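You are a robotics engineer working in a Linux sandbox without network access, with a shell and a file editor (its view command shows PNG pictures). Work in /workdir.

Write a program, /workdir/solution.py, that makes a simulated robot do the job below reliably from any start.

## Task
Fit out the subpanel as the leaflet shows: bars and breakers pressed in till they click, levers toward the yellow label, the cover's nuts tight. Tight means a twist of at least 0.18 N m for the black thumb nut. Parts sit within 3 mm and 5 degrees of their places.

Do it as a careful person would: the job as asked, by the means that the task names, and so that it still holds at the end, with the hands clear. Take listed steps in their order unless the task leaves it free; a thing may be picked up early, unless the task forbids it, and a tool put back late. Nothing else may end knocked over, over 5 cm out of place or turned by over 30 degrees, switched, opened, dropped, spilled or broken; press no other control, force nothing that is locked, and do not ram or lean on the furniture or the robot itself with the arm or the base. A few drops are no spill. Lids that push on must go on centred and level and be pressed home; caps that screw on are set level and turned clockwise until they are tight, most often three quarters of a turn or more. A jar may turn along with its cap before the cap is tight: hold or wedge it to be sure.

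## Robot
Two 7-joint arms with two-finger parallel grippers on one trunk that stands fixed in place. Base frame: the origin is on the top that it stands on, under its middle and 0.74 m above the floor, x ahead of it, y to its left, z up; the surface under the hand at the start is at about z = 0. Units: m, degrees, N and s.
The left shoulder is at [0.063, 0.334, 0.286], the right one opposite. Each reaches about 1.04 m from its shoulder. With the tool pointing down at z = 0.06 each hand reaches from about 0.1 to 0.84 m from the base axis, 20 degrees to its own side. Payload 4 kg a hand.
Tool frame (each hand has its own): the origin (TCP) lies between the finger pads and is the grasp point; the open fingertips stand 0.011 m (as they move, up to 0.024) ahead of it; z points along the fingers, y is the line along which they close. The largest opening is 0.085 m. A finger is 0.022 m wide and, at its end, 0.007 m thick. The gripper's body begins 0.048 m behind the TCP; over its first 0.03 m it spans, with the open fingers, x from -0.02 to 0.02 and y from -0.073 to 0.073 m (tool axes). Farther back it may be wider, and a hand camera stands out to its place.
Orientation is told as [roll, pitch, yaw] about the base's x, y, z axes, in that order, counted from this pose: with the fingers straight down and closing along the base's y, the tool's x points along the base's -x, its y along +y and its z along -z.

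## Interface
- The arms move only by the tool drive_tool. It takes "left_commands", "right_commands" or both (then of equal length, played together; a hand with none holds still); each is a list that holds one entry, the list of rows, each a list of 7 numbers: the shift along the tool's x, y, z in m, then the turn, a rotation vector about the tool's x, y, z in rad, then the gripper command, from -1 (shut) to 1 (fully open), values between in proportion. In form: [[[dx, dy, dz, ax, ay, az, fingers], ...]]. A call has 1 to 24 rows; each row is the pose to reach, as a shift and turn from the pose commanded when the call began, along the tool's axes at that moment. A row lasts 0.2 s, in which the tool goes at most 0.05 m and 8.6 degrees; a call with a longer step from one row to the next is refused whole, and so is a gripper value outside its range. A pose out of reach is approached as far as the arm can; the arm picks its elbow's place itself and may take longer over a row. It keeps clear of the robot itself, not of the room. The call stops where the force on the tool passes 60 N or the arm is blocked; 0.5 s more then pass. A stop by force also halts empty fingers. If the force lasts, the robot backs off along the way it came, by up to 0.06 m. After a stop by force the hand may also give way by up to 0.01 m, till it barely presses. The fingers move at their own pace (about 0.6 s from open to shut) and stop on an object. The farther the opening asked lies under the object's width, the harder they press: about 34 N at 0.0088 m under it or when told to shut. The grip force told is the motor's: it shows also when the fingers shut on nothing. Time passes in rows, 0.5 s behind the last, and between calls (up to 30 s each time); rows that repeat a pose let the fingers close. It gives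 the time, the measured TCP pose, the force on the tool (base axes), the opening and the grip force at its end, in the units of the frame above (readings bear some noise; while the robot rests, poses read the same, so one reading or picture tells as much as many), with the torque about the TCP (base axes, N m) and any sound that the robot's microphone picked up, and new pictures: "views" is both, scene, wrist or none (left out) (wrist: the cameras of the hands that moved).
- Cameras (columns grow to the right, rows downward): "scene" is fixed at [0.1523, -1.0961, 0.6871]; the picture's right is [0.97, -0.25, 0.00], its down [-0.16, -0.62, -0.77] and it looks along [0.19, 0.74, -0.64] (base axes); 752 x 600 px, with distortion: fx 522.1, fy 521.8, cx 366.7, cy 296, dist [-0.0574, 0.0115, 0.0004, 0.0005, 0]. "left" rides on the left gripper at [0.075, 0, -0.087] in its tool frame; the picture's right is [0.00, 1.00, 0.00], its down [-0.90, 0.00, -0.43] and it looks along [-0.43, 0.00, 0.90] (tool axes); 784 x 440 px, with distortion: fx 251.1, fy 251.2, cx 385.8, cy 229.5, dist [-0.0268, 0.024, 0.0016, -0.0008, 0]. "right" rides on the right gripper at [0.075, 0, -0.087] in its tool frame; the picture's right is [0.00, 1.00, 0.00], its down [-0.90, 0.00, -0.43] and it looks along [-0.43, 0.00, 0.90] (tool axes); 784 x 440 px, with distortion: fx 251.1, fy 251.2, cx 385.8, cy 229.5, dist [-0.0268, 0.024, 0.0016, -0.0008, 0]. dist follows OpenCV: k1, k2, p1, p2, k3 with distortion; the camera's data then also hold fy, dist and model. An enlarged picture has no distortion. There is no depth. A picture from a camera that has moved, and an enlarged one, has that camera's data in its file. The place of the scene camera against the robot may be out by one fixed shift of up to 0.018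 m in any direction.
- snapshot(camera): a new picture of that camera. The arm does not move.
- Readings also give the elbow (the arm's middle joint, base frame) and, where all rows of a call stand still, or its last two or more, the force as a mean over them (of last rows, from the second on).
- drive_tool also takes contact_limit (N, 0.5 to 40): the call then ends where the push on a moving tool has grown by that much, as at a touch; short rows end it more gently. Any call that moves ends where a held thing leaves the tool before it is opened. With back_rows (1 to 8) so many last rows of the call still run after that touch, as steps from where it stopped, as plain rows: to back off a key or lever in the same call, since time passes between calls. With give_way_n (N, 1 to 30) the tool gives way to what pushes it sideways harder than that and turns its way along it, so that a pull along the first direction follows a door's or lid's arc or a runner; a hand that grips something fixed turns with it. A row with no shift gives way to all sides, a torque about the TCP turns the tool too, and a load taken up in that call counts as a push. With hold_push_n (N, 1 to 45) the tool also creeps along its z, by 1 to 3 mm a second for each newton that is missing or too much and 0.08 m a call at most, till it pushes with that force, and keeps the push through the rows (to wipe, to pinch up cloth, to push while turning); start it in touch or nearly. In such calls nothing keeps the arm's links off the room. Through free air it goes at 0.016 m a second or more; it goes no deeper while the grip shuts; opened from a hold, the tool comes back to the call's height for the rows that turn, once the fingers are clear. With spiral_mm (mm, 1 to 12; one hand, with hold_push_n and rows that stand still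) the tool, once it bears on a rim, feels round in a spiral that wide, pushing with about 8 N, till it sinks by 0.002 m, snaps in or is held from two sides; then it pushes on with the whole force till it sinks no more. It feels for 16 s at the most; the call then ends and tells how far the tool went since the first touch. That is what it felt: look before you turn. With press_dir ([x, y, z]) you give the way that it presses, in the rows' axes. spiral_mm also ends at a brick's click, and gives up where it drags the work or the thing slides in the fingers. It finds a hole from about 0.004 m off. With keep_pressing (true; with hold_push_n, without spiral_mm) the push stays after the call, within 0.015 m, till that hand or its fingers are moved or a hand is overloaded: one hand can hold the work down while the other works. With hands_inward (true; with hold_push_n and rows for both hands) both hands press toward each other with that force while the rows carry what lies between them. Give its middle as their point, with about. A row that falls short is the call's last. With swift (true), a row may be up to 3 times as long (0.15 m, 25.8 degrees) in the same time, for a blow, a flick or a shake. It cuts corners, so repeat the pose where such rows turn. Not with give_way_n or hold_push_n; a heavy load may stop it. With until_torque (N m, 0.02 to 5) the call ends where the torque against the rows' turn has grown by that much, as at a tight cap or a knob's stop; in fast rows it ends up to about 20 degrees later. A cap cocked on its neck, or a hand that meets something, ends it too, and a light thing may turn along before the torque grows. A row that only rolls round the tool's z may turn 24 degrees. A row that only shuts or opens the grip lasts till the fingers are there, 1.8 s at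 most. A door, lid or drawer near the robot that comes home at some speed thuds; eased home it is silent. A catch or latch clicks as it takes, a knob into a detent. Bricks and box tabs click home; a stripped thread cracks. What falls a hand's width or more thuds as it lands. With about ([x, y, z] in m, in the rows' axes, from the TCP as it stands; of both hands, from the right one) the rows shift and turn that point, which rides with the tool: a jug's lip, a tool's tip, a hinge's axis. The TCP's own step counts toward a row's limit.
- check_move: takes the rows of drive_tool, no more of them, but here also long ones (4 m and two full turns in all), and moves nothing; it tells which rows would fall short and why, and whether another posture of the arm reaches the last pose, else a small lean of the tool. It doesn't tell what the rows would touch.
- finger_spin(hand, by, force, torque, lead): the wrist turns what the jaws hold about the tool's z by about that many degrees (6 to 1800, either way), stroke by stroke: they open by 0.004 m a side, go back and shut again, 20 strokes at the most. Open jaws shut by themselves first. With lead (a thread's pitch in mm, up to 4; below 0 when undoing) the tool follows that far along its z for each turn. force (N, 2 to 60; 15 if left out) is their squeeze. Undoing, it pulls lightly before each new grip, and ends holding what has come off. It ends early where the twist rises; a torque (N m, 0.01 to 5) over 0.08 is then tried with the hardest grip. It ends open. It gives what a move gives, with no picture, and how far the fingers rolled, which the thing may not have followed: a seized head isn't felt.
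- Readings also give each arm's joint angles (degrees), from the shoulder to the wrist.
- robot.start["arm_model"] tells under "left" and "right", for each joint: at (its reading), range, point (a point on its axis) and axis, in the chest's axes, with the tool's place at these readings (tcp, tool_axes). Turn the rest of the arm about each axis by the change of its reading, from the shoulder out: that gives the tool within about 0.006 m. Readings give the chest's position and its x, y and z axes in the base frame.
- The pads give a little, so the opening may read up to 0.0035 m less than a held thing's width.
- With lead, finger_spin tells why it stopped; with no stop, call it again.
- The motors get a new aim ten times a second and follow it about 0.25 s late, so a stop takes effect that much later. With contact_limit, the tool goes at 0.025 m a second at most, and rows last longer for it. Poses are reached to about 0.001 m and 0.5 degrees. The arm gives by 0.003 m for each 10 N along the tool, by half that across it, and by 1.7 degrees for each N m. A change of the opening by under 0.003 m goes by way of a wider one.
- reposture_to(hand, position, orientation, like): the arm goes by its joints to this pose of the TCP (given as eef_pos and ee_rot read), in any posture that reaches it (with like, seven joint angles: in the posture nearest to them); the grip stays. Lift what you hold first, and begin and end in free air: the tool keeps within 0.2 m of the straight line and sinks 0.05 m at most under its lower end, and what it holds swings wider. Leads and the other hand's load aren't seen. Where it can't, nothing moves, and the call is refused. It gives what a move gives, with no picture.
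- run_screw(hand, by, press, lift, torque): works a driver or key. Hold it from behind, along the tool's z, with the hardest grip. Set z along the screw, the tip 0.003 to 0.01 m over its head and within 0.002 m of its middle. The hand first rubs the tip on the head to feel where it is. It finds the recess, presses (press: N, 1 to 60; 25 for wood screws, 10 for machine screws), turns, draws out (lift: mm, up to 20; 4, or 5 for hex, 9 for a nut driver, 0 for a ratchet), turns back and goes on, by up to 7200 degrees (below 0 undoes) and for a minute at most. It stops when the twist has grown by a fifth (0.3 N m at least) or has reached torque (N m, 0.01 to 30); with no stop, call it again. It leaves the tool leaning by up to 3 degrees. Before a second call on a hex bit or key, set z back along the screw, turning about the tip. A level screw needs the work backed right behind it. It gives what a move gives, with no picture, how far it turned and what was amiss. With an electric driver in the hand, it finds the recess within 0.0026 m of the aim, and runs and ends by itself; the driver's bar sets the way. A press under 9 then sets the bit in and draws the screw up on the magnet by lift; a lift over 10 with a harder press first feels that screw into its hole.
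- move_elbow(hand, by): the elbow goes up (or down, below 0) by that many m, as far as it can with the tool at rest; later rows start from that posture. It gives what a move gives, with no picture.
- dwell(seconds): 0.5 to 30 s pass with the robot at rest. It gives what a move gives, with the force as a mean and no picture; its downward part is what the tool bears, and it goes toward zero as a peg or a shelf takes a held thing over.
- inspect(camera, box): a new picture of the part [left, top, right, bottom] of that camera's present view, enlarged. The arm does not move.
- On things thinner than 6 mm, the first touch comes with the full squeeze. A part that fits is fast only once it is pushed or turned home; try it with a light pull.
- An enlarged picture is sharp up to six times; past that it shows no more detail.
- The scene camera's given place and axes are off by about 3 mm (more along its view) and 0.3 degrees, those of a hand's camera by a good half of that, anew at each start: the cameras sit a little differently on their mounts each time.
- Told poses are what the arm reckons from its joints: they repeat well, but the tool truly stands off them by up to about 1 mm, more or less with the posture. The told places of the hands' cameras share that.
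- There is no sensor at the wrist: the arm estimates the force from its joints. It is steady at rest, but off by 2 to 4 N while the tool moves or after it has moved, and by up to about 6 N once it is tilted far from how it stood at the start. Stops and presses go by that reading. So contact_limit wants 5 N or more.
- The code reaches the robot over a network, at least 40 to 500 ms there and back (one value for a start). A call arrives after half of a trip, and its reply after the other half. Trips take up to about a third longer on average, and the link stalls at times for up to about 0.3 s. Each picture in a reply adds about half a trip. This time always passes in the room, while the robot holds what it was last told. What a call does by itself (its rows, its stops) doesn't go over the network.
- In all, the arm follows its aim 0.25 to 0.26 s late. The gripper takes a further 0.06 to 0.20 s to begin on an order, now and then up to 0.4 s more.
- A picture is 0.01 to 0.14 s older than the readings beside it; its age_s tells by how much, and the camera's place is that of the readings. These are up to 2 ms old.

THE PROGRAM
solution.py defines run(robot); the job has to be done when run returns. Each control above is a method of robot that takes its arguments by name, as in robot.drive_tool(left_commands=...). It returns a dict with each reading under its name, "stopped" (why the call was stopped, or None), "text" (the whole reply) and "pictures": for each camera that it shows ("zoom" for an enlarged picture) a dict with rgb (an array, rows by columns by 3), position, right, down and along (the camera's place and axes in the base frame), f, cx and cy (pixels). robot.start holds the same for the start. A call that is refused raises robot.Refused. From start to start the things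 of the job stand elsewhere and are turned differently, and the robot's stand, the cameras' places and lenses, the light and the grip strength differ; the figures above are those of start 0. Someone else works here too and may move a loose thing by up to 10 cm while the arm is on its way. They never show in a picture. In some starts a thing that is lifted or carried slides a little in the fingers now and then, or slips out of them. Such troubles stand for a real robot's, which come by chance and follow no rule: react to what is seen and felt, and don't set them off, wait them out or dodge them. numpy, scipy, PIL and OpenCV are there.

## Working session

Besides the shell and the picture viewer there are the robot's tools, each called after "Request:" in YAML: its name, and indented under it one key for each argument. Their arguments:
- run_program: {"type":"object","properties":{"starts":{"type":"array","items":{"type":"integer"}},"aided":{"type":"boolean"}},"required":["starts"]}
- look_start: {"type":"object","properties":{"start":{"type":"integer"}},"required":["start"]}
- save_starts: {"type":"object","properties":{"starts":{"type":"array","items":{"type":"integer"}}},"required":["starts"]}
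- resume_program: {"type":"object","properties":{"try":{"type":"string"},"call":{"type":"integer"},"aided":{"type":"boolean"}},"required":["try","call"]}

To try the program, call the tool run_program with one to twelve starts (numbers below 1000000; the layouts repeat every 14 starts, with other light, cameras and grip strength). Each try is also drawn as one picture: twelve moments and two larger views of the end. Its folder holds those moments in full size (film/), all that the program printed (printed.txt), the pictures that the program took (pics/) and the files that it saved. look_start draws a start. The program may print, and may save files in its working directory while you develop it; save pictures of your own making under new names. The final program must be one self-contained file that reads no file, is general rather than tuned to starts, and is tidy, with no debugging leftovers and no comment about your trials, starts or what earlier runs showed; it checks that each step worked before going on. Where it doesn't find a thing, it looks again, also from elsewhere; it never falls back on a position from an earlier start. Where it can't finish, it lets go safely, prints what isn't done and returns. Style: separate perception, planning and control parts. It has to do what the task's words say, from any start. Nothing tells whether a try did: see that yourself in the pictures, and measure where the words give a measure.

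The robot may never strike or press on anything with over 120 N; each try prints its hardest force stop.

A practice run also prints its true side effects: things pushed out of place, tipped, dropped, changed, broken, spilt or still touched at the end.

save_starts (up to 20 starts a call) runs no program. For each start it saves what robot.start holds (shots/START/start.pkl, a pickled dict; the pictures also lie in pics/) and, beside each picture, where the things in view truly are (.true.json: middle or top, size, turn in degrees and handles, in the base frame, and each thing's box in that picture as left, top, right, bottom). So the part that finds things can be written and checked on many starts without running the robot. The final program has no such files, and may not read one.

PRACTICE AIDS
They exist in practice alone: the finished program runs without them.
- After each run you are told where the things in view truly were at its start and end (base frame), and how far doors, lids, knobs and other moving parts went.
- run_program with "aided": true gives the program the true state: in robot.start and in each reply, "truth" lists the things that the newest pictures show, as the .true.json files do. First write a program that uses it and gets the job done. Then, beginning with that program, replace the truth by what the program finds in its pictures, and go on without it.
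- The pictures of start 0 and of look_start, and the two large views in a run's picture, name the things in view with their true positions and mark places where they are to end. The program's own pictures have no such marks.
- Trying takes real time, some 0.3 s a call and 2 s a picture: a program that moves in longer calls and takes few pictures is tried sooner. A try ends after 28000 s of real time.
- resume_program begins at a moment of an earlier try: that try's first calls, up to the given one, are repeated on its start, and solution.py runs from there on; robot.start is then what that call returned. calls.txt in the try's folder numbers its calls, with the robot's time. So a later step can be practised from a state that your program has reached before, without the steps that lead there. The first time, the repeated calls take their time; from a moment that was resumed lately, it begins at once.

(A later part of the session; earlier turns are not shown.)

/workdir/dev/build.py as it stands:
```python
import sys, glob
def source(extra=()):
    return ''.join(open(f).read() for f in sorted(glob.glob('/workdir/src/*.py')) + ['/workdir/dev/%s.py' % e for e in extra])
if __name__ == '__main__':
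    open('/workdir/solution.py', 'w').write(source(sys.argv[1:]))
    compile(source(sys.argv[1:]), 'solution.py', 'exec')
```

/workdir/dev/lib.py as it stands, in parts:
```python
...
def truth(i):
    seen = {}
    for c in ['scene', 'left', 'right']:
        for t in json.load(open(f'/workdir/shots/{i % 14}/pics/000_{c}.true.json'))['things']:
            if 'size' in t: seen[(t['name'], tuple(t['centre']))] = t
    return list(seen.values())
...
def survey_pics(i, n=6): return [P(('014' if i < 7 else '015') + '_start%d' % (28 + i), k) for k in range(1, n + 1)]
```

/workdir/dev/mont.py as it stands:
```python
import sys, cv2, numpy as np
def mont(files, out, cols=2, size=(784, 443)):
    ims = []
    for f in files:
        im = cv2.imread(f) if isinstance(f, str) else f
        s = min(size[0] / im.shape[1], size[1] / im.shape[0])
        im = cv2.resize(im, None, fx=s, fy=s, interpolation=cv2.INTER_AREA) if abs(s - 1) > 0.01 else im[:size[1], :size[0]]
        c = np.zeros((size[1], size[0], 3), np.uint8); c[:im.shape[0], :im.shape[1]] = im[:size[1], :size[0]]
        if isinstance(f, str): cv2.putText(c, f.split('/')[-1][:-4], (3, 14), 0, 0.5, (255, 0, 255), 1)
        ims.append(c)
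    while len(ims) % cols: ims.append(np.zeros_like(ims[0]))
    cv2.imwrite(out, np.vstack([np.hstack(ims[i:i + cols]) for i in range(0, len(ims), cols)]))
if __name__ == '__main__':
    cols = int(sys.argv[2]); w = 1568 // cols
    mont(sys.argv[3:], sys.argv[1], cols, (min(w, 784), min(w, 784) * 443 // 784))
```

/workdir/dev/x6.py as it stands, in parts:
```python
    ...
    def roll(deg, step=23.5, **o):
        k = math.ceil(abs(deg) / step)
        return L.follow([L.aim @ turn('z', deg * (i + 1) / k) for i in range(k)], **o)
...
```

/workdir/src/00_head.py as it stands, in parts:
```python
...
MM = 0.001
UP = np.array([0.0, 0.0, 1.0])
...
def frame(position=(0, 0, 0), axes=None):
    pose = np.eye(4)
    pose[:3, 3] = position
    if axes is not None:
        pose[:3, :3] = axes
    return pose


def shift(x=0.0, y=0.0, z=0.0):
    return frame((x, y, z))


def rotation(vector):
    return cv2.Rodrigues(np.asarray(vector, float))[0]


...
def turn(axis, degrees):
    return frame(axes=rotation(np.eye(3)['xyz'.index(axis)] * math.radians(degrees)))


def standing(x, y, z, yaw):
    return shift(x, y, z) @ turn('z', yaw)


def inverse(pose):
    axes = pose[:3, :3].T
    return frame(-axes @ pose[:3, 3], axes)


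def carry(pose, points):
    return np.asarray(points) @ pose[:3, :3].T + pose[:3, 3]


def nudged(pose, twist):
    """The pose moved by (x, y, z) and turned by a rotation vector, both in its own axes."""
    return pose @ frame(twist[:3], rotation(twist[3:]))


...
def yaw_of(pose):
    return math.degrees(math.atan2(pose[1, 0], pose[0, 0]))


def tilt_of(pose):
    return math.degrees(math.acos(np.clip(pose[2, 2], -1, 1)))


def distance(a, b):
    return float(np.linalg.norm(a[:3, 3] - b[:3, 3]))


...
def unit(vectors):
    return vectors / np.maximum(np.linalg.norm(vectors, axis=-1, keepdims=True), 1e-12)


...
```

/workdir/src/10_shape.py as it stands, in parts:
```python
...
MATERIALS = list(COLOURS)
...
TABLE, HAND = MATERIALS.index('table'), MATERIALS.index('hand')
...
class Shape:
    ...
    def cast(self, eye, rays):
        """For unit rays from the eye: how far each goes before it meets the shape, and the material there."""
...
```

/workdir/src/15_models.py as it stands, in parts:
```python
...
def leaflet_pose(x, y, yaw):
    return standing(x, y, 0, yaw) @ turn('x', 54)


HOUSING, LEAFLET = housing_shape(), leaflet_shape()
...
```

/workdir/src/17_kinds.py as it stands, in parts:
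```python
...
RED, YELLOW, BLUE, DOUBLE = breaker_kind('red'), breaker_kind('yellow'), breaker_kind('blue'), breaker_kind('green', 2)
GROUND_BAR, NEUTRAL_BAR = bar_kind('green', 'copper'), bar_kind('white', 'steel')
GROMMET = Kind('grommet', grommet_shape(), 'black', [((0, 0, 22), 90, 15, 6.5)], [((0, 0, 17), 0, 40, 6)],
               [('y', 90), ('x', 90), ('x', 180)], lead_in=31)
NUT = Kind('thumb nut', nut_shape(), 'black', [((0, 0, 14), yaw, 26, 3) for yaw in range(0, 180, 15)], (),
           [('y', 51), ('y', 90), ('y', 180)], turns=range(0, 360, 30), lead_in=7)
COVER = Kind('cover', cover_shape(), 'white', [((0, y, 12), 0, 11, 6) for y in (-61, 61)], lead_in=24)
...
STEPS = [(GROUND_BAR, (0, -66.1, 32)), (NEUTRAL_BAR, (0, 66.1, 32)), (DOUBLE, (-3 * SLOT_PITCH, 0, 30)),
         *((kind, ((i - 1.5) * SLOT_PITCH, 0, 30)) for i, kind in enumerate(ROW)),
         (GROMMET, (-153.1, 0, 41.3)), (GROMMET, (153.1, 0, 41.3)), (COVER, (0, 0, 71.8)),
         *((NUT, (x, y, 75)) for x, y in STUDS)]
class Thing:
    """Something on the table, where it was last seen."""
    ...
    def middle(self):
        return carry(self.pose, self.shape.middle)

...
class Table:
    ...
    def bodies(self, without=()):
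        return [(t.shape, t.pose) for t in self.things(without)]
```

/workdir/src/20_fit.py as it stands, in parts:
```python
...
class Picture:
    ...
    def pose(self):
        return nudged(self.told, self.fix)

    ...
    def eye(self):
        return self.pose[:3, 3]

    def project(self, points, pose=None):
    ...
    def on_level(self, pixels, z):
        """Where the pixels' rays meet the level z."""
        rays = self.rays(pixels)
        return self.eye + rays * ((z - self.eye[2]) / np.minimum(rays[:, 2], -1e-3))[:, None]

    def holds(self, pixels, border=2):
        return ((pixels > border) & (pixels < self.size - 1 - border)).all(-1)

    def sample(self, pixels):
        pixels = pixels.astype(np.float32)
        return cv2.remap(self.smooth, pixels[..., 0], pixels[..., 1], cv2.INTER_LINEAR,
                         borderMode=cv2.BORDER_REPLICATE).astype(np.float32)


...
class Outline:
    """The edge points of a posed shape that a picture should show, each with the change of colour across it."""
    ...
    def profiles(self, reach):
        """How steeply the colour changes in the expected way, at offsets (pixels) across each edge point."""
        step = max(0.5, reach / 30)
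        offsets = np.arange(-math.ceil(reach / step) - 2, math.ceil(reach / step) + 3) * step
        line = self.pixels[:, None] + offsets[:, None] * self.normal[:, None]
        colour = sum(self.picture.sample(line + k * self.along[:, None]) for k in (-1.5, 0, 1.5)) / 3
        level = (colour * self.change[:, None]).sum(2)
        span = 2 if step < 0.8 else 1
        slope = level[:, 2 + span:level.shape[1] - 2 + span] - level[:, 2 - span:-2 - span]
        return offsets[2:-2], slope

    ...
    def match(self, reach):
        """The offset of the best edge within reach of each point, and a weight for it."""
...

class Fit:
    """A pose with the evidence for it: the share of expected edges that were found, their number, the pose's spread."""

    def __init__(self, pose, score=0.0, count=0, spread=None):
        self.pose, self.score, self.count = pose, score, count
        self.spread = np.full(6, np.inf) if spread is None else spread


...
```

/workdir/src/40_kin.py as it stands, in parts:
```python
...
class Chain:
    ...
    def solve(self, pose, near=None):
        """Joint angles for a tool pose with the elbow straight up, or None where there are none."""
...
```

View /tmp/a.png

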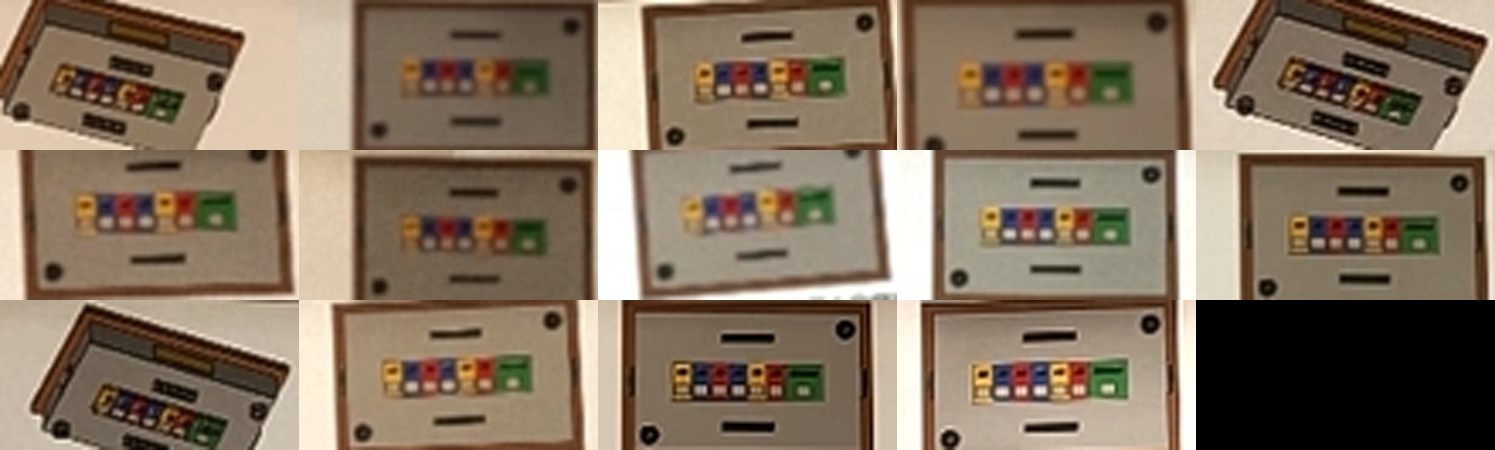

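```bash
cd /workdir && cat >> dev/lib.py <<'EOF'
NAMES = {'green double breaker': DOUBLE, 'red breaker': RED, 'yellow breaker': YELLOW, 'blue breaker': BLUE, 'white neutral bar': NEUTRAL_BAR,
         'green ground bar': GROUND_BAR, 'cable grommet': GROMMET, 'black thumb nut': NUT, 'subpanel cover': COVER}
EXTRA = {10: [('black thumb nut', (0.155, 0.088, 0.011), 174)]}
def true_things(i):
    parts, housing = [], None
    for t in truth(i):
        x, y, z = t['centre']
        if t['name'] == 'subpanel housing': housing = Thing(HOUSING, standing(x, y, 0, t['yaw']))
        if t['name'] in NAMES:
            k = NAMES[t['name']]
            pose = standing(x, y, 0.004 if z - t['size'][2] / 2 > 0.0025 else 0, t['yaw'])
            if t.get('tilt', 0) > 30: pose = standing(x, y, 0.004 if t['tilt'] < 60 else 0, t['yaw']) @ k.rests[1 if t['tilt'] < 60 else 2]
            th = Thing(k.shape, pose, k); th.tilt = t.get('tilt', 0)
            if not any(distance(th.pose, o.pose) < 0.002 and o.kind is k for o in parts): parts.append(th)
    return housing, parts
EOF
cat > /tmp/t.py <<'EOF'
import sys; sys.path.insert(0, '/workdir/dev')
from lib import *
acc = {}
for i in range(14):
    H, parts = true_things(i)
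    print(i, len(parts), end='; ')
    for p in survey_pics(i):
        u, v = np.meshgrid(np.arange(2, 784, 3), np.arange(2, 441, 3)); px = np.stack([u, v], -1).reshape(-1, 2)
        rays = p.rays(px)
        hsv = cv2.cvtColor(p.smooth, cv2.COLOR_RGB2HSV_FULL)[px[:, 1], px[:, 0]].astype(float)
        d, m = cast([(t.shape, t.pose) for t in parts + [H]] + p.hand, p.eye, rays)
        w = p.on_level(px, 0)
        m = m.reshape(u.shape).astype(np.uint8)
        inner = (cv2.erode(m, np.ones((3, 3))) == cv2.dilate(m, np.ones((3, 3)))).ravel(); m = m.ravel()
        for k in np.unique(m):
            s = (m == k) & (inner | (MATERIALS[k] in ('white', 'steel', 'copper')))
            if k == TABLE: s &= (w[:, 0] > 0.15) & (w[:, 0] < 0.45) & (np.abs(w[:, 1]) < 0.4)
            if s.sum() > 5: acc.setdefault(MATERIALS[k], []).append(hsv[s])
print()
for k, v in acc.items():
    a = np.vstack(v); a[:, 0] = (a[:, 0] * 360 / 256 + 40) % 360 - 40
    print('%-7s' % k, 'H', np.percentile(a[:, 0], [1, 10, 50, 90, 99]).round(), 'S', np.percentile(a[:, 1], [1, 10, 50, 90, 99]).round(), 'V', np.percentile(a[:, 2], [1, 10, 50, 90, 99]).round())
EOF
python3 /tmp/t.py
```

```text
0 14; 1 14; 2 14; 3 14; 4 14; 5 13; 6 14; 7 14; 8 14; 9 14; 10 14; 11 14; 12 14; 13 14; 
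table   H [21. 24. 32. 39. 60.] S [ 30.  60. 118. 147. 192.] V [ 70. 137. 212. 252. 255.]
hand    H [ 7. 18. 28. 37. 89.] S [ 32.  69. 118. 191. 237.] V [  8.  17.  80. 229. 255.]
black   H [ 0. 18. 27. 37. 60.] S [ 35.  59.  95. 174. 234.] V [  4.  15.  47.  80. 129.]
grey    H [ 21.  27.  32.  42. 100.] S [ 11.  35.  57.  83. 137.] V [ 26.  62. 130. 192. 254.]
plate   H [25. 30. 34. 48. 60.] S [12. 19. 43. 57. 72.] V [122. 175. 209. 234. 254.]
board   H [17. 21. 25. 30. 35.] S [108. 132. 150. 221. 246.] V [ 42.  83. 162. 214. 253.]
copper  H [  0.  20.  30.  56. 145.] S [  0.  44. 154. 197. 226.] V [ 54. 104. 224. 255. 255.]
white   H [  4.  25.  39. 120. 225.] S [  2.  10.  40. 122. 179.] V [ 76. 115. 193. 248. 254.]
steel   H [ 11.  25.  34.  60. 157.] S [  1.   6.  41. 109. 183.] V [ 92. 138. 215. 254. 255.]
red     H [ 1.  3.  6.  7. 13.] S [134. 172. 194. 226. 250.] V [ 69. 119. 182. 224. 254.]
yellow  H [32. 38. 44. 49. 60.] S [138. 164. 191. 231. 249.] V [ 66. 140. 221. 253. 255.]
blue    H [212. 218. 221. 225. 232.] S [ 17. 125. 153. 188. 229.] V [ 34.  68. 135. 181. 238.]
green   H [ 60. 104. 115. 124. 129.] S [ 63. 101. 128. 161. 200.] V [ 37.  85. 142. 192. 213.]
rim     H [24. 25. 30. 42. 44.] S [ 18.  23. 132. 145. 149.] V [ 56. 146. 166. 207. 222.]
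```

```bash
cd /workdir && python3 - <<'EOF'
s = open('src/00_head.py').read()
s = s.replace('''def nudged(pose, twist):
    """The pose moved by (x, y, z) and turned by a rotation vector, both in its own axes."""
    return pose @ frame(twist[:3], rotation(twist[3:]))
''', '''def nudged(pose, twist, pivot):
    """The pose moved by (x, y, z) and turned by a rotation vector, both in the pivot's frame."""
    return pivot @ frame(twist[:3], rotation(twist[3:])) @ inverse(pivot) @ pose
''')
open('src/00_head.py', 'w').write(s)

s = open('src/20_fit.py').read()
s = s.replace("return nudged(self.told, self.fix)", "return nudged(self.told, self.fix, self.told)")
s = s.replace('''    def sample(self, pixels):
        pixels = pixels.astype(np.float32)
        return cv2.remap(self.smooth, pixels[..., 0], pixels[..., 1], cv2.INTER_LINEAR,
                         borderMode=cv2.BORDER_REPLICATE).astype(np.float32)
''', '''    def shown(self, bodies):
        """A mask of the pixels in which any of these bodies, or the hand, should show."""
        pixels = np.stack(np.meshgrid(*(np.arange(1.5, n, 4) for n in self.size)), -1)
        depth = cast([*bodies, *self.hand], self.eye, self.rays(pixels))[0].reshape(pixels.shape[:2])
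        mask = cv2.dilate(np.isfinite(depth).astype(np.uint8), np.ones((3, 3), np.uint8))
        return cv2.resize(mask, tuple(self.size.tolist()), interpolation=cv2.INTER_NEAREST) > 0

    @functools.cached_property
    def colours(self):
        """Masks of the colours that tell the parts apart."""
        red, green, blue = np.log(self.smooth + np.float32(8)).transpose(2, 0, 1)
        bright = self.smooth.max(2) / np.percentile(self.smooth.max(2), 80)
        masks = {'red': (red - green > 0.8) & (green - blue < 0.5), 'green': (green - red > 0.2) & (green - blue > 0.15),
                 'blue': (blue - green > 0.15) & (blue - red > 0.4),
                 'yellow': (green - blue > 0.65) & (red - green < 0.42 * (green - blue)) & (bright > 0.4)}
        return {**masks, 'black': (bright < 0.4) & ~np.any(list(masks.values()), 0)}


def sample(image, pixels):
    pixels = pixels.astype(np.float32)
    return cv2.remap(image, pixels[..., 0], pixels[..., 1], cv2.INTER_LINEAR, borderMode=cv2.BORDER_REPLICATE).astype(np.float32)
''')
s = s.replace("self.picture.sample(line + k * self.along[:, None])", "sample(self.picture.smooth, line + k * self.along[:, None])")
a = s.index("class Fit:")
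s = s[:a] + '''# A pose, and the share of the edges expected there that were found.
Fit = collections.namedtuple('Fit', 'pose score')


def twists(**ranges):
    """A grid of twists; each of x, y, z (mm) and rx, ry, rz (degrees) is given as (reach, step)."""
    axes = []
    for name, size in zip(('x', 'y', 'z', 'rx', 'ry', 'rz'), spreads(1, 1, 1, 1, 1, 1)):
        reach, step = ranges.get(name, (0, 1))
        axes.append(np.arange(-int(reach / step), int(reach / step) + 1) * step * size)
    return np.stack(np.meshgrid(*axes), -1).reshape(-1, 6)


def spreads(x, y, z, rx, ry, rz):
    return np.r_[np.array([x, y, z]) * MM, np.radians([rx, ry, rz])]


def vote(pictures, shape, pose, grid, others=(), pivot=None):
    """The best of the poses that the grid's twists lead to, by the edges that each would explain."""
    pivot = frame(carry(pose, shape.middle)) if pivot is None else pivot
    total, count = np.zeros(len(grid)), 0
    for picture in pictures:
        outline = Outline(picture, shape, pose, others)
        if len(outline) < 5:
            continue
        slopes = np.stack([outline.offsets(nudged(pose, 1e-4 * e, pivot)) for e in np.eye(6)], 1) / 1e-4
        thin = max(1, len(outline) // 300)
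        moved = slopes[::thin] @ grid.T
        offsets, slope = outline.profiles(min(np.abs(moved).max() + 2, 150))
        step = offsets[1] - offsets[0]
        blur = max(2, round(1.2 * MM * outline.scale / step))
        strength = cv2.dilate(outline.strength(slope)[::thin], np.ones((1, blur | 1), np.uint8))
        strength = cv2.GaussianBlur(strength, (0, 0), sigmaX=0.5 * blur + 0.3, sigmaY=0.01)
        cells = np.clip(np.round((moved - offsets[0]) / step), 0, len(offsets) - 1).astype(np.int32)
        total += np.take_along_axis(strength, cells, 1).sum(0) * thin
        count += len(outline)
    return Fit(nudged(pose, grid[total.argmax()], pivot), total.max() / (count + 10)) if count else Fit(pose, 0.0)


def refine(pictures, shape, pose, spread, others=(), pivot=None, reaches=(2.5, 1.5, 0.8, 0.6), camera_spread=None):
    """Draw the pose onto the pictures' edges, sought within each of `reaches` (mm) in turn.

    `spread` tells how far the pose may stray. With `camera_spread`, the correction that the pictures share is fitted too.
    """
    pivot = frame(carry(pose, shape.middle)) if pivot is None else pivot
    state, score = np.zeros(6), 0.0
    if camera_spread is not None:
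        state, spread = np.r_[state, pictures[0].fix], np.r_[spread, camera_spread]
    for reach in reaches:
        outlines = [o for o in (Outline(p, shape, nudged(pose, state[:6], pivot), others) for p in pictures) if len(o) >= 5]
        if not outlines:
            return Fit(pose, 0.0)

        def moved(s):
            cameras = [nudged(o.picture.told, s[6:], o.picture.told) if len(s) > 6 else None for o in outlines]
            return np.concatenate([o.offsets(nudged(pose, s[:6], pivot), c) for o, c in zip(outlines, cameras)])

        slopes = np.stack([moved(state + 1e-5 * e) for e in np.eye(len(state))], 1) / 1e-5
        reach_px = [max(2.0, reach * MM * o.scale) for o in outlines]
        found, weight = (np.concatenate(v) for v in zip(*[o.match(r) for o, r in zip(outlines, reach_px)]))
        width = np.concatenate([np.full(len(o), r) for o, r in zip(outlines, reach_px)])
        noise = np.concatenate([np.full(len(o), 1.0 + 0.3 * MM * o.scale) for o in outlines])
        change = np.zeros(len(state))
        for narrow in (1.0, 0.6, 0.4, 0.4):
            w = weight / (1 + ((found - slopes @ change) / (narrow * width)) ** 2) ** 2 / noise ** 2
            normal = slopes.T @ (w[:, None] * slopes) + np.diag(spread ** -2.0)
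            change = np.linalg.solve(normal, slopes.T @ (w * found) - state / spread ** 2)
        state = state + change
        if camera_spread is not None:
            pictures[0].fix[:] = state[6:]
        hit = np.abs(found - slopes @ change) < noise
        score = float((np.minimum(1.5 * weight, 1) * hit).sum() / (len(hit) + 5))
    return Fit(nudged(pose, state[:6], pivot), score)
'''
open('src/20_fit.py', 'w').write(s)
EOF
cat > src/30_find.py <<'EOF'


# ======================================================================================================================
# Perception: finding the things
# ======================================================================================================================

class TopView:
    """The table from straight above, sharp at one level, pieced together from pictures."""

    CELL = 0.003
    X, Y = np.arange(-0.06, 0.72, CELL), np.arange(-0.9, 0.9, CELL)

    def __init__(self, pictures, level):
        self.pictures, self.level = pictures, level
        self.points = np.stack(np.broadcast_arrays(self.X[None], self.Y[:, None], level), -1)
        self.pixels = [p.project(self.points) for p in pictures]
        slant = np.stack([np.where(p.holds(pixels) & (sample(p.shown([]).astype(np.uint8), pixels) == 0),
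                                   np.linalg.norm(self.points - p.eye, axis=2) / (p.eye[2] - level), np.inf)
                          for p, pixels in zip(pictures, self.pixels)])
        self.source, self.seen = slant.argmin(0), slant.min(0) < 2

    def of(self, feature):
        """The map of a feature, which is a function of a picture."""
        layers = np.stack([sample(feature(p), pixels) for p, pixels in zip(self.pictures, self.pixels)])
        return np.take_along_axis(layers, self.source[None], 0)[0]

    def slabs(self, length, width, sign, yaws=range(0, 180, 4), flanks=((0, 1), (0, -1), (1, 0), (-1, 0)), without=()):
        """Poses of the rectangles that are most clearly paler (sign 1) or darker (-1) than their flanks."""
        seen = self.seen & (self.of(lambda p: p.shown(without).astype(np.uint8)) == 0)
        layers = np.dstack([sign * self.of(lambda p: np.log(p.smooth[..., 2] + np.float32(25))) * seen, seen]).astype(np.float32)
        side = int(math.hypot(*seen.shape))
        cells, rim = np.maximum(np.round((np.array([length, width]) - 0.004) / self.CELL), 1).astype(int), 4
        found = []
        for yaw in yaws:
            warp = cv2.getRotationMatrix2D((len(self.X) / 2, len(self.Y) / 2), yaw, 1)
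            warp[:, 2] += (side - np.array(seen.shape[::-1])) / 2
            turned = cv2.warpAffine(layers, warp, (side, side))

            def mean(size, unseen):
                total = cv2.blur(turned, tuple(size.tolist()))
                return np.where(total[..., 1] > 0.6, total[..., 0] / np.maximum(total[..., 1], 0.1), unseen)

            around = [mean(np.array([rim, cells[1]]), 99), mean(np.array([cells[0], rim]), 99)]
            inside, steps = mean(cells, -99), []
            for flank in flanks:
                offset = np.array(flank) * ((cells + rim) // 2 + 2)
                steps.append(inside - np.roll(around[abs(flank[1])], -offset[::-1], (0, 1)))
            steps = np.clip(steps, -0.1, 0.6)
            score = cv2.blur((steps.min(0) + steps.mean(0)).astype(np.float32), (3, 3))
            for _ in range(3):
                _, best, _, peak = cv2.minMaxLoc(score)
                cv2.circle(score, peak, 15, -1, -1)
                x, y = cv2.invertAffineTransform(warp) @ (*peak, 1) * self.CELL + (self.X[0], self.Y[0])
                found.append((best, standing(x, y, 0, yaw)))
        poses = []
        for _, pose in sorted(found, key=lambda f: -f[0]):
            if all(distance(pose, p) > 0.03 for p in poses):
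                poses.append(pose)
        return poses[:4]


def best_views(pictures, point, count):
    """The pictures that show the point from most nearly above."""
    showing = [p for p in pictures if p.holds(p.project(point), 12)]
    return sorted(showing, key=lambda p: np.linalg.norm((p.eye - point)[:2]))[:count]


def settle_on(pictures, shape, guesses, others=(), reach=10, turn_reach=6):
    """The best fit near any of the guesses for something that rests on the table or on a tray."""
    grid = twists(x=(reach, 2), y=(reach, 2), rz=(turn_reach, min(turn_reach, math.degrees(0.002 / shape.radius))))
    fits = sorted((vote(pictures, shape, guess, grid, others) for guess in guesses), key=lambda f: -f.score)
    fits = [refine(pictures, shape, fit.pose, spreads(4, 4, 1.5, 0.1, 0.1, 6), others) for fit in fits[:2]]
    return max(fits, key=lambda f: f.score, default=Fit(np.eye(4), 0.0))


def find_large(pictures, shape, guesses):
    fits = [settle_on(best_views(pictures, guess[:3, 3], 2), shape, [guess], reach=16, turn_reach=4) for guess in guesses]
    return max(fits, key=lambda f: f.score)


def find_housing(pictures, shape=HOUSING):
    """By its dark row of slots. Which way round it stands is left open."""
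    guesses = TopView(pictures, 0.034).slabs(0.2115, 0.086, -1)
    if shape is not HOUSING:
        guesses += TopView(pictures, 0.08).slabs(0.205, 0.052, -1)
        guesses += [guess @ turn('z', 180) for guess in guesses]
    return find_large(pictures, shape, guesses)


def label_evidence(pictures, pose):
    """How much yellower the housing's front wall is than its back wall, from -1 to 1."""
    evidence = 0.0
    for side in (1, -1):
        points = carry(pose, np.array([(x, -97.3 * side, z) for x in range(-40, 41, 5) for z in range(38, 56, 3)]) * MM)
        shares = []
        for picture in pictures:
            pixels, facing = picture.project(points), -side * unit(picture.eye - points.mean(0)) @ pose[:3, 1]
            if facing > 0.15 and picture.holds(pixels).all():
                column, row = np.round(pixels).astype(int).T
                if not picture.shown([])[row, column].any():
                    red, green, blue = np.log(picture.smooth[row, column] + np.float32(8)).T
                    shares.append(np.mean((green - blue > 0.65) & (red - green < 0.6 * (green - blue))))
        evidence += side * max(shares, default=0.0)
    return evidence


def find_leaflet(pictures):
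    """By the pale strip along its lower edge."""
    guesses = TopView(pictures, 0.006).slabs(0.42, 0.013, 1, range(-114, -64, 3), ((0, -1), (1, 0), (-1, 0)))
    guesses = [leaflet_pose(g[0, 3] - 0.005, g[1, 3], yaw_of(g)) for g in guesses if g[0, 3] > 0.4]
    return max((settle_on(pictures, LEAFLET, [g], reach=14, turn_reach=3) for g in guesses),
               key=lambda f: f.score, default=Fit(np.eye(4), 0.0))


def colour_agreement(picture, kind, pose, others):
    """How well the black and the telling colour of a part, so posed, match those in the picture."""
    corners = picture.project(carry(pose, kind.shape.corners))
    margin = 0.003 * picture.focal[0] / np.linalg.norm(picture.eye - pose[:3, 3])
    low, high = np.clip(corners.min(0) - margin, 0, picture.size - 1), np.clip(corners.max(0) + margin, 0, picture.size - 1)
    pixels = np.stack(np.meshgrid(*np.linspace(low, high, 44).round().T), -1).reshape(-1, 2)
    rays, (column, row) = picture.rays(pixels), pixels.astype(int).T
    depth, material = cast([(kind.shape, pose)], picture.eye, rays)
    other_depth = cast([*others, *picture.hand], picture.eye, rays)[0]
    counted = np.isinf(other_depth) | (depth < other_depth)
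    agreement = []
    for colour in {kind.mark, 'black'} & {MATERIALS[m] for m in kind.shape.material} & set(picture.colours):
        expected, found = material[counted] == MATERIALS.index(colour), picture.colours[colour][row, column][counted]
        agreement.append((expected & found).sum() / max((expected | found).sum(), 1))
    return float(np.mean(agreement)) if agreement else 0.8


def judged(picture, kind, fit, others):
    return Thing(kind.shape, fit.pose, kind, math.sqrt(fit.score * colour_agreement(picture, kind, fit.pose, others)))


def part_on_ray(picture, kind, pixel, rests, others, level=0.002):
    """The best fit of a part whose telling colour has its middle at this pixel."""
    shape, found = kind.shape, []
    marked = shape.material == MATERIALS.index(kind.mark)
    mark = (shape.low[marked].min(0) + shape.high[marked].max(0)) / 2
    for rest in rests:
        span = 20 if kind is NUT and abs(rest[2, 2]) > 0.99 else 180 if kind.turns != (0,) and abs(rest[2, 2]) > 0.99 else 360
        guesses = []
        for pose in (standing(0, 0, level, yaw) @ rest for yaw in range(0, span, 20)):
            centre = carry(pose, mark)
            guesses.append(shift(*(picture.on_level(pixel, centre[2])[0] - centre)) @ pose)
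        found.append(judged(picture, kind, settle_on([picture], shape, guesses, others, reach=6, turn_reach=10), others))
    return max(found, key=lambda t: t.score)


def blobs(picture, colour, others):
    """The middles of the patches of a colour that have a part's size and that no known thing explains."""
    pixels_per_mm = picture.focal[0] * MM / (picture.eye[2] - 0.03)
    mask = (picture.colours[colour] & ~picture.shown(others)).astype(np.uint8)
    size = cv2.getStructuringElement(cv2.MORPH_ELLIPSE, (round(6 * pixels_per_mm) | 1,) * 2)
    mask = cv2.morphologyEx(mask, cv2.MORPH_OPEN if colour == 'black' else cv2.MORPH_CLOSE, size)
    for contour in cv2.findContours(mask, cv2.RETR_EXTERNAL, cv2.CHAIN_APPROX_SIMPLE)[0]:
        moments = cv2.moments(cv2.convexHull(contour))
        if moments['m00'] > 0:
            pixel = np.array([moments['m10'], moments['m01']]) / moments['m00']
            spot = picture.on_level(pixel, 0.03)[0]
            area = moments['m00'] * (((spot - picture.eye) @ picture.pose[:3, 2]) / picture.focal[0] / MM) ** 2
            if 150 < area < (3000 if colour == 'black' else 6000) and -0.04 < spot[0] < 0.66 and abs(spot[1]) < 0.88:
                yield pixel


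def find_parts(pictures, wanted, known, least_score=0.55):
    """The wanted parts (a list of kinds) that show in the pictures besides the known bodies."""
    found, known = [], list(known)

    def keep(candidates):
        for part in sorted(candidates, key=lambda t: -t.score):
            alone = all(np.linalg.norm(part.middle - t.middle) > 0.015 or t.kind is COVER for t in found)
            if part.score > least_score and alone and sum(t.kind is part.kind for t in found) < wanted.count(part.kind):
                found.append(part)
                known.append((part.shape, part.pose))

    if COVER in wanted:
        fit = find_large(pictures, COVER.shape, [shift(z=0.003) @ g for g in TopView(pictures, 0.007).slabs(0.207, 0.052, -1)])
        keep([Thing(COVER.shape, fit.pose, COVER, fit.score)])
    if NEUTRAL_BAR in wanted:
        seeds = [g[:3, 3] + 0.014 * UP for g in TopView(pictures, 0.016).slabs(0.106, 0.014, 1, range(0, 180, 6))]
        keep([part_on_ray(p, NEUTRAL_BAR, p.project(seed), NEUTRAL_BAR.rests, known)
              for seed in seeds for p in best_views(pictures, seed, 1)])
    for colour in ('green', 'blue', 'red', 'yellow', 'black'):
        kinds = [kind for kind in dict.fromkeys(wanted) if kind.mark == colour]
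        candidates = []
        for picture, pixel in [(p, pixel) for p in pictures if kinds for pixel in blobs(p, colour, known)]:
            spot = picture.on_level(pixel, 0.03)[0]
            if any(t.score > 0.8 and np.linalg.norm((t.middle - spot)[:2]) < 0.02 for t in candidates):
                continue
            parts = [part_on_ray(picture, kind, pixel, kind.rests[:1], known) for kind in kinds]
            if max(t.score for t in parts) < 0.8:
                parts += [part_on_ray(picture, kind, pixel, kind.rests[1:], known) for kind in kinds]
            candidates.append(max(parts, key=lambda t: t.score))
        keep(candidates)
    return found
EOF
cat > dev/t_find.py <<'EOF'
import sys; sys.path.insert(0, '/workdir/dev')
from lib import *
for i in [int(a) for a in sys.argv[1:]]:
    pics = survey_pics(i); H, parts = true_things(i)
    t0 = time.time()
    h = find_housing(pics); l = find_leaflet(pics); t1 = time.time()
    d = inverse(H.pose) @ h.pose
    print(i, 'housing %.2f err %.1f yaw %.1f label %.2f | leaflet %.2f' % (h.score, np.linalg.norm(d[:2, 3]) / MM, yaw_of(d), label_evidence(pics, H.pose), l.score), carry(l.pose, LEAFLET.middle).round(3), round(yaw_of(l.pose)), '%.1fs' % (t1 - t0))
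    found = find_parts(pics, [k for k, _ in STEPS], [(HOUSING, h.pose), (LEAFLET, l.pose)])
    out = []
    for t in parts:
        m = [f for f in found if np.linalg.norm((f.middle - t.middle)[:2]) < 0.012 and f.kind is t.kind]
        if not m: out.append('MISSING %s %s' % (t.kind.name, t.middle.round(3))); continue
        f = m[0]; found.remove(f)
        dy = (yaw_of(f.pose) - yaw_of(t.pose) + 180) % 360 - 180
        if t.kind.turns != (0,): dy = (dy + 90) % 180 - 90
        if t.kind is NUT: dy = 0
        bad = abs(dy) > 5 or abs(tilt_of(f.pose) - t.tilt) > 10 or np.linalg.norm((f.middle - t.middle)[:2]) > 0.005
        out.append('%s%.2f' % (t.kind.name[:2] + t.kind.name[-1], f.score) + (' (BAD dy %.0f tilt %.0f/%.0f d %.1f)' % (dy, tilt_of(f.pose), t.tilt, np.linalg.norm((f.middle - t.middle)[:2]) / MM) if bad else ''))
    print('   ', ' '.join(out), *['EXTRA %s %s %.2f' % (f.kind.name, f.middle.round(3), f.score) for f in found], '%.1fs' % (time.time() - t1))
EOF
export OMP_NUM_THREADS=1; (python3 dev/t_find.py 0 1 2 3 4 5 6 > /tmp/o1 2>&1 & python3 dev/t_find.py 7 8 9 10 11 12 13 > /tmp/o2 2>&1; wait); cat /tmp/o1 /tmp/o2
```

```text
0 housing 0.93 err 1.8 yaw 179.9 label 0.00 | leaflet 0.16 [ 0.768 -0.188  0.132] -86 2.4s
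    grt0.94 grt0.93 cor0.99 grr0.81 rer0.82 yer0.81 blr0.88 rer0.79 blr0.88 yer0.83 MISSING white bar [ 0.369 -0.667  0.016] grr0.67 tht0.90 tht0.90 EXTRA white bar [ 0.378 -0.306  0.014] 0.56 22.1s
1 housing 0.82 err 0.8 yaw -179.9 label 1.00 | leaflet 0.00 [ 0.     0.164 -0.001] 0 2.3s
    grt0.93 grt0.92 cor0.93 grr0.78 rer0.72 yer0.89 MISSING blue breaker [0.224 0.308 0.032] rer0.84 blr0.75 yer0.82 whr0.65 (BAD dy -0 tilt 90/0 d 5.4) grr0.60 tht0.93 tht0.90 24.9s
2 housing 0.95 err 4.2 yaw -179.9 label 1.00 | leaflet 0.25 [0.773 0.214 0.132] -79 2.2s
    grt0.94 grt0.95 (BAD dy 0 tilt 0/0 d 5.0) cor0.88 grr0.92 MISSING red breaker [0.342 0.424 0.036] yer0.89 (BAD dy -1 tilt 0/0 d 6.4) blr0.83 rer0.87 blr0.86 yer0.86 (BAD dy -0 tilt 0/0 d 5.0) MISSING white bar [ 0.443 -0.014  0.012] MISSING green bar [0.297 0.49  0.016] tht0.90 (BAD dy 0 tilt 0/0 d 5.2) tht0.91 EXTRA white bar [ 0.455 -0.022  0.014] 0.63 21.6s
3 housing 0.98 err 2.2 yaw -179.7 label 0.00 | leaflet 0.20 [0.493 0.285 0.132] -91 2.3s
    grt0.95 grt0.95 cor0.99 grr0.87 rer0.84 yer0.89 blr0.88 rer0.84 blr0.87 yer0.86 MISSING white bar [ 0.189 -0.015  0.012] MISSING green bar [0.206 0.703 0.012] tht0.96 tht0.86 EXTRA white bar [0.323 0.439 0.009] 0.69 13.3s
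4 housing 0.27 err 367.0 yaw -169.2 label 0.00 | leaflet 0.00 [ 0.     0.164 -0.001] 0 1.8s
    MISSING grommet [0.088 0.218 0.015] grt0.94 cor0.99 grr0.81 rer0.78 yer0.90 blr0.90 rer0.66 (BAD dy -0 tilt 0/0 d 5.8) MISSING blue breaker [0.116 0.108 0.032] yer0.87 MISSING white bar [ 0.269 -0.397  0.012] grr0.75 MISSING thumb nut [0.178 0.124 0.014] tht0.89 EXTRA white bar [0.394 0.576 0.009] 0.66 EXTRA thumb nut [0.512 0.804 0.014] 0.81 EXTRA grommet [-0.026 -0.02   0.022] 0.68 27.3s
5 housing 0.92 err 2.1 yaw -179.5 label 0.00 | leaflet 0.28 [0.724 0.199 0.132] -88 2.1s
    grt0.95 cor0.99 grr0.89 rer0.85 yer0.86 blr0.87 rer0.81 blr0.84 yer0.83 MISSING white bar [ 0.183 -0.028  0.012] MISSING green bar [0.247 0.54  0.016] tht0.90 tht0.91 EXTRA grommet [0.093 0.248 0.016] 0.93 14.4s
6 housing 0.93 err 1.2 yaw -179.7 label 0.00 | leaflet 0.29 [0.581 0.244 0.132] -85 2.3s
    grt0.95 grt0.93 cor0.99 grr0.85 rer0.85 yer0.80 blr0.84 rer0.82 MISSING blue breaker [0.475 0.412 0.037] yer0.81 MISSING white bar [ 0.455 -0.056  0.012] MISSING green bar [0.165 0.371 0.012] tht0.86 tht0.92 EXTRA white bar [0.515 0.06  0.014] 0.75 16.7s
7 housing 0.95 err 1.2 yaw 179.8 label 1.00 | leaflet 0.19 [0.616 0.042 0.132] -79 2.3s
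    grt0.93 grt0.91 cor0.89 grr0.85 rer0.79 yer0.88 blr0.84 rer0.88 blr0.87 yer0.87 MISSING white bar [ 0.445 -0.092  0.012] grr0.72 tht0.85 (BAD dy 0 tilt 0/51 d 4.3) tht0.91 EXTRA white bar [0.436 0.082 0.014] 0.80 19.8s
8 housing 0.93 err 2.3 yaw 0.2 label 1.00 | leaflet 0.23 [0.509 0.024 0.132] -91 2.2s
    grt0.89 grt0.91 cor0.99 grr0.88 rer0.82 yer0.88 blr0.87 rer0.83 blr0.84 yer0.89 MISSING white bar [ 0.226 -0.014  0.012] MISSING green bar [0.396 0.673 0.012] tht0.89 tht0.91 12.9s
9 housing 0.95 err 2.2 yaw -179.6 label 0.00 | leaflet 0.60 [0.682 0.18  0.132] -91 2.3s
    grt0.95 grt0.92 cor0.99 grr0.89 rer0.85 yer0.89 blr0.84 rer0.86 blr0.87 yer0.77 MISSING white bar [ 0.489 -0.077  0.012] MISSING green bar [0.37  0.462 0.016] tht0.90 tht0.93 EXTRA white bar [0.482 0.065 0.014] 0.83 14.4s
10 housing 0.91 err 1.3 yaw 0.2 label 0.00 | leaflet 0.46 [ 0.61  -0.285  0.132] -86 2.3s
    grt0.95 grt0.94 cor0.97 grr0.89 rer0.85 yer0.79 blr0.85 rer0.82 blr0.81 yer0.83 whr0.64 MISSING green bar [0.297 0.09  0.016] tht0.89 tht0.93 22.0s
11 housing 0.94 err 3.9 yaw 179.9 label 1.00 | leaflet 0.17 [0.516 0.009 0.132] -96 2.5s
    grt0.90 MISSING grommet [0.295 0.342 0.015] cor0.91 grr0.83 (BAD dy 0 tilt 0/0 d 6.0) rer0.85 (BAD dy 0 tilt 0/0 d 6.0) yer0.79 (BAD dy -0 tilt 0/0 d 7.0) blr0.93 rer0.86 MISSING blue breaker [0.475 0.412 0.037] yer0.91 (BAD dy -0 tilt 0/0 d 5.6) MISSING white bar [ 0.209 -0.064  0.012] grr0.66 tht0.89 tht0.92 EXTRA white bar [0.397 0.086 0.014] 0.80 EXTRA grommet [0.453 0.409 0.017] 0.64 23.1s
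12 housing 0.94 err 2.0 yaw 180.0 label 0.00 | leaflet 0.78 [0.677 0.117 0.132] -91 2.4s
    grt0.90 grt0.88 cor0.97 grr0.84 rer0.85 yer0.84 blr0.83 MISSING red breaker [0.363 0.663 0.032] blr0.91 yer0.91 MISSING white bar [ 0.466 -0.062  0.012] grr0.70 tht0.90 tht0.89 EXTRA white bar [ 0.32  -0.568  0.009] 0.75 17.3s
13 housing 0.57 err 0.2 yaw -178.9 label 0.00 | leaflet 0.00 [ 0.     0.164 -0.001] 0 2.5s
    grt0.95 grt0.93 cor0.92 grr0.91 rer0.83 yer0.79 MISSING blue breaker [0.139 0.254 0.032] rer0.79 blr0.86 yer0.86 MISSING white bar [ 0.338 -0.374  0.016] grr0.69 tht0.91 tht0.83 (BAD dy 0 tilt 0/0 d 5.6) EXTRA white bar [0.472 0.497 0.009] 0.70 18.3s
```

```bash
cd /workdir; ls; ls src dev runs; wc -l src/*.py dev/*.py; cat dev/build.py
```

```text
dev
pics
runs
shots
solution.py
src
start0
dev:
base.py
build.py
dims.py
dims2.py
dims3.py
lib.py
mont.py
rec.py
t_find.py
tri.py
x1.py
x2.py
x3.py
x4.py
x5.py
x6.py
x7.py
x_survey.py
xp.py

runs:
002_start3
003_start3
004_start3
005_start3
006_start14
006_start16
006_start21
007_start3
008_start3
009_start3
010_start3
011_start3
012_start3
013_start3
014_start28
014_start29
014_start30
014_start31
014_start32
014_start33
014_start34
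015_start35
015_start36
015_start37
015_start38
015_start39
015_start40
015_start41

src:
00_head.py
10_shape.py
15_models.py
17_kinds.py
20_fit.py
30_find.py
40_kin.py
45_plan.py
60_arm.py
   98 src/00_head.py
  112 src/10_shape.py
  103 src/15_models.py
   79 src/17_kinds.py
  225 src/20_fit.py
  197 src/30_find.py
   72 src/40_kin.py
   91 src/45_plan.py
  117 src/60_arm.py
  104 dev/base.py
    6 dev/build.py
   66 dev/dims.py
   59 dev/dims2.py
   25 dev/dims3.py
   50 dev/lib.py
   15 dev/mont.py
   35 dev/rec.py
   20 dev/t_find.py
   14 dev/tri.py
   29 dev/x1.py
   28 dev/x2.py
   47 dev/x3.py
   49 dev/x4.py
   17 dev/x5.py
   33 dev/x6.py
   16 dev/x7.py
   24 dev/x_survey.py
   74 dev/xp.py
 1805 total
import sys, glob
def source(extra=()):
    return ''.join(open(f).read() for f in sorted(glob.glob('/workdir/src/*.py')) + ['/workdir/dev/%s.py' % e for e in extra])
if __name__ == '__main__':
    open('/workdir/solution.py', 'w').write(source(sys.argv[1:]))
    compile(source(sys.argv[1:]), 'solution.py', 'exec')
```

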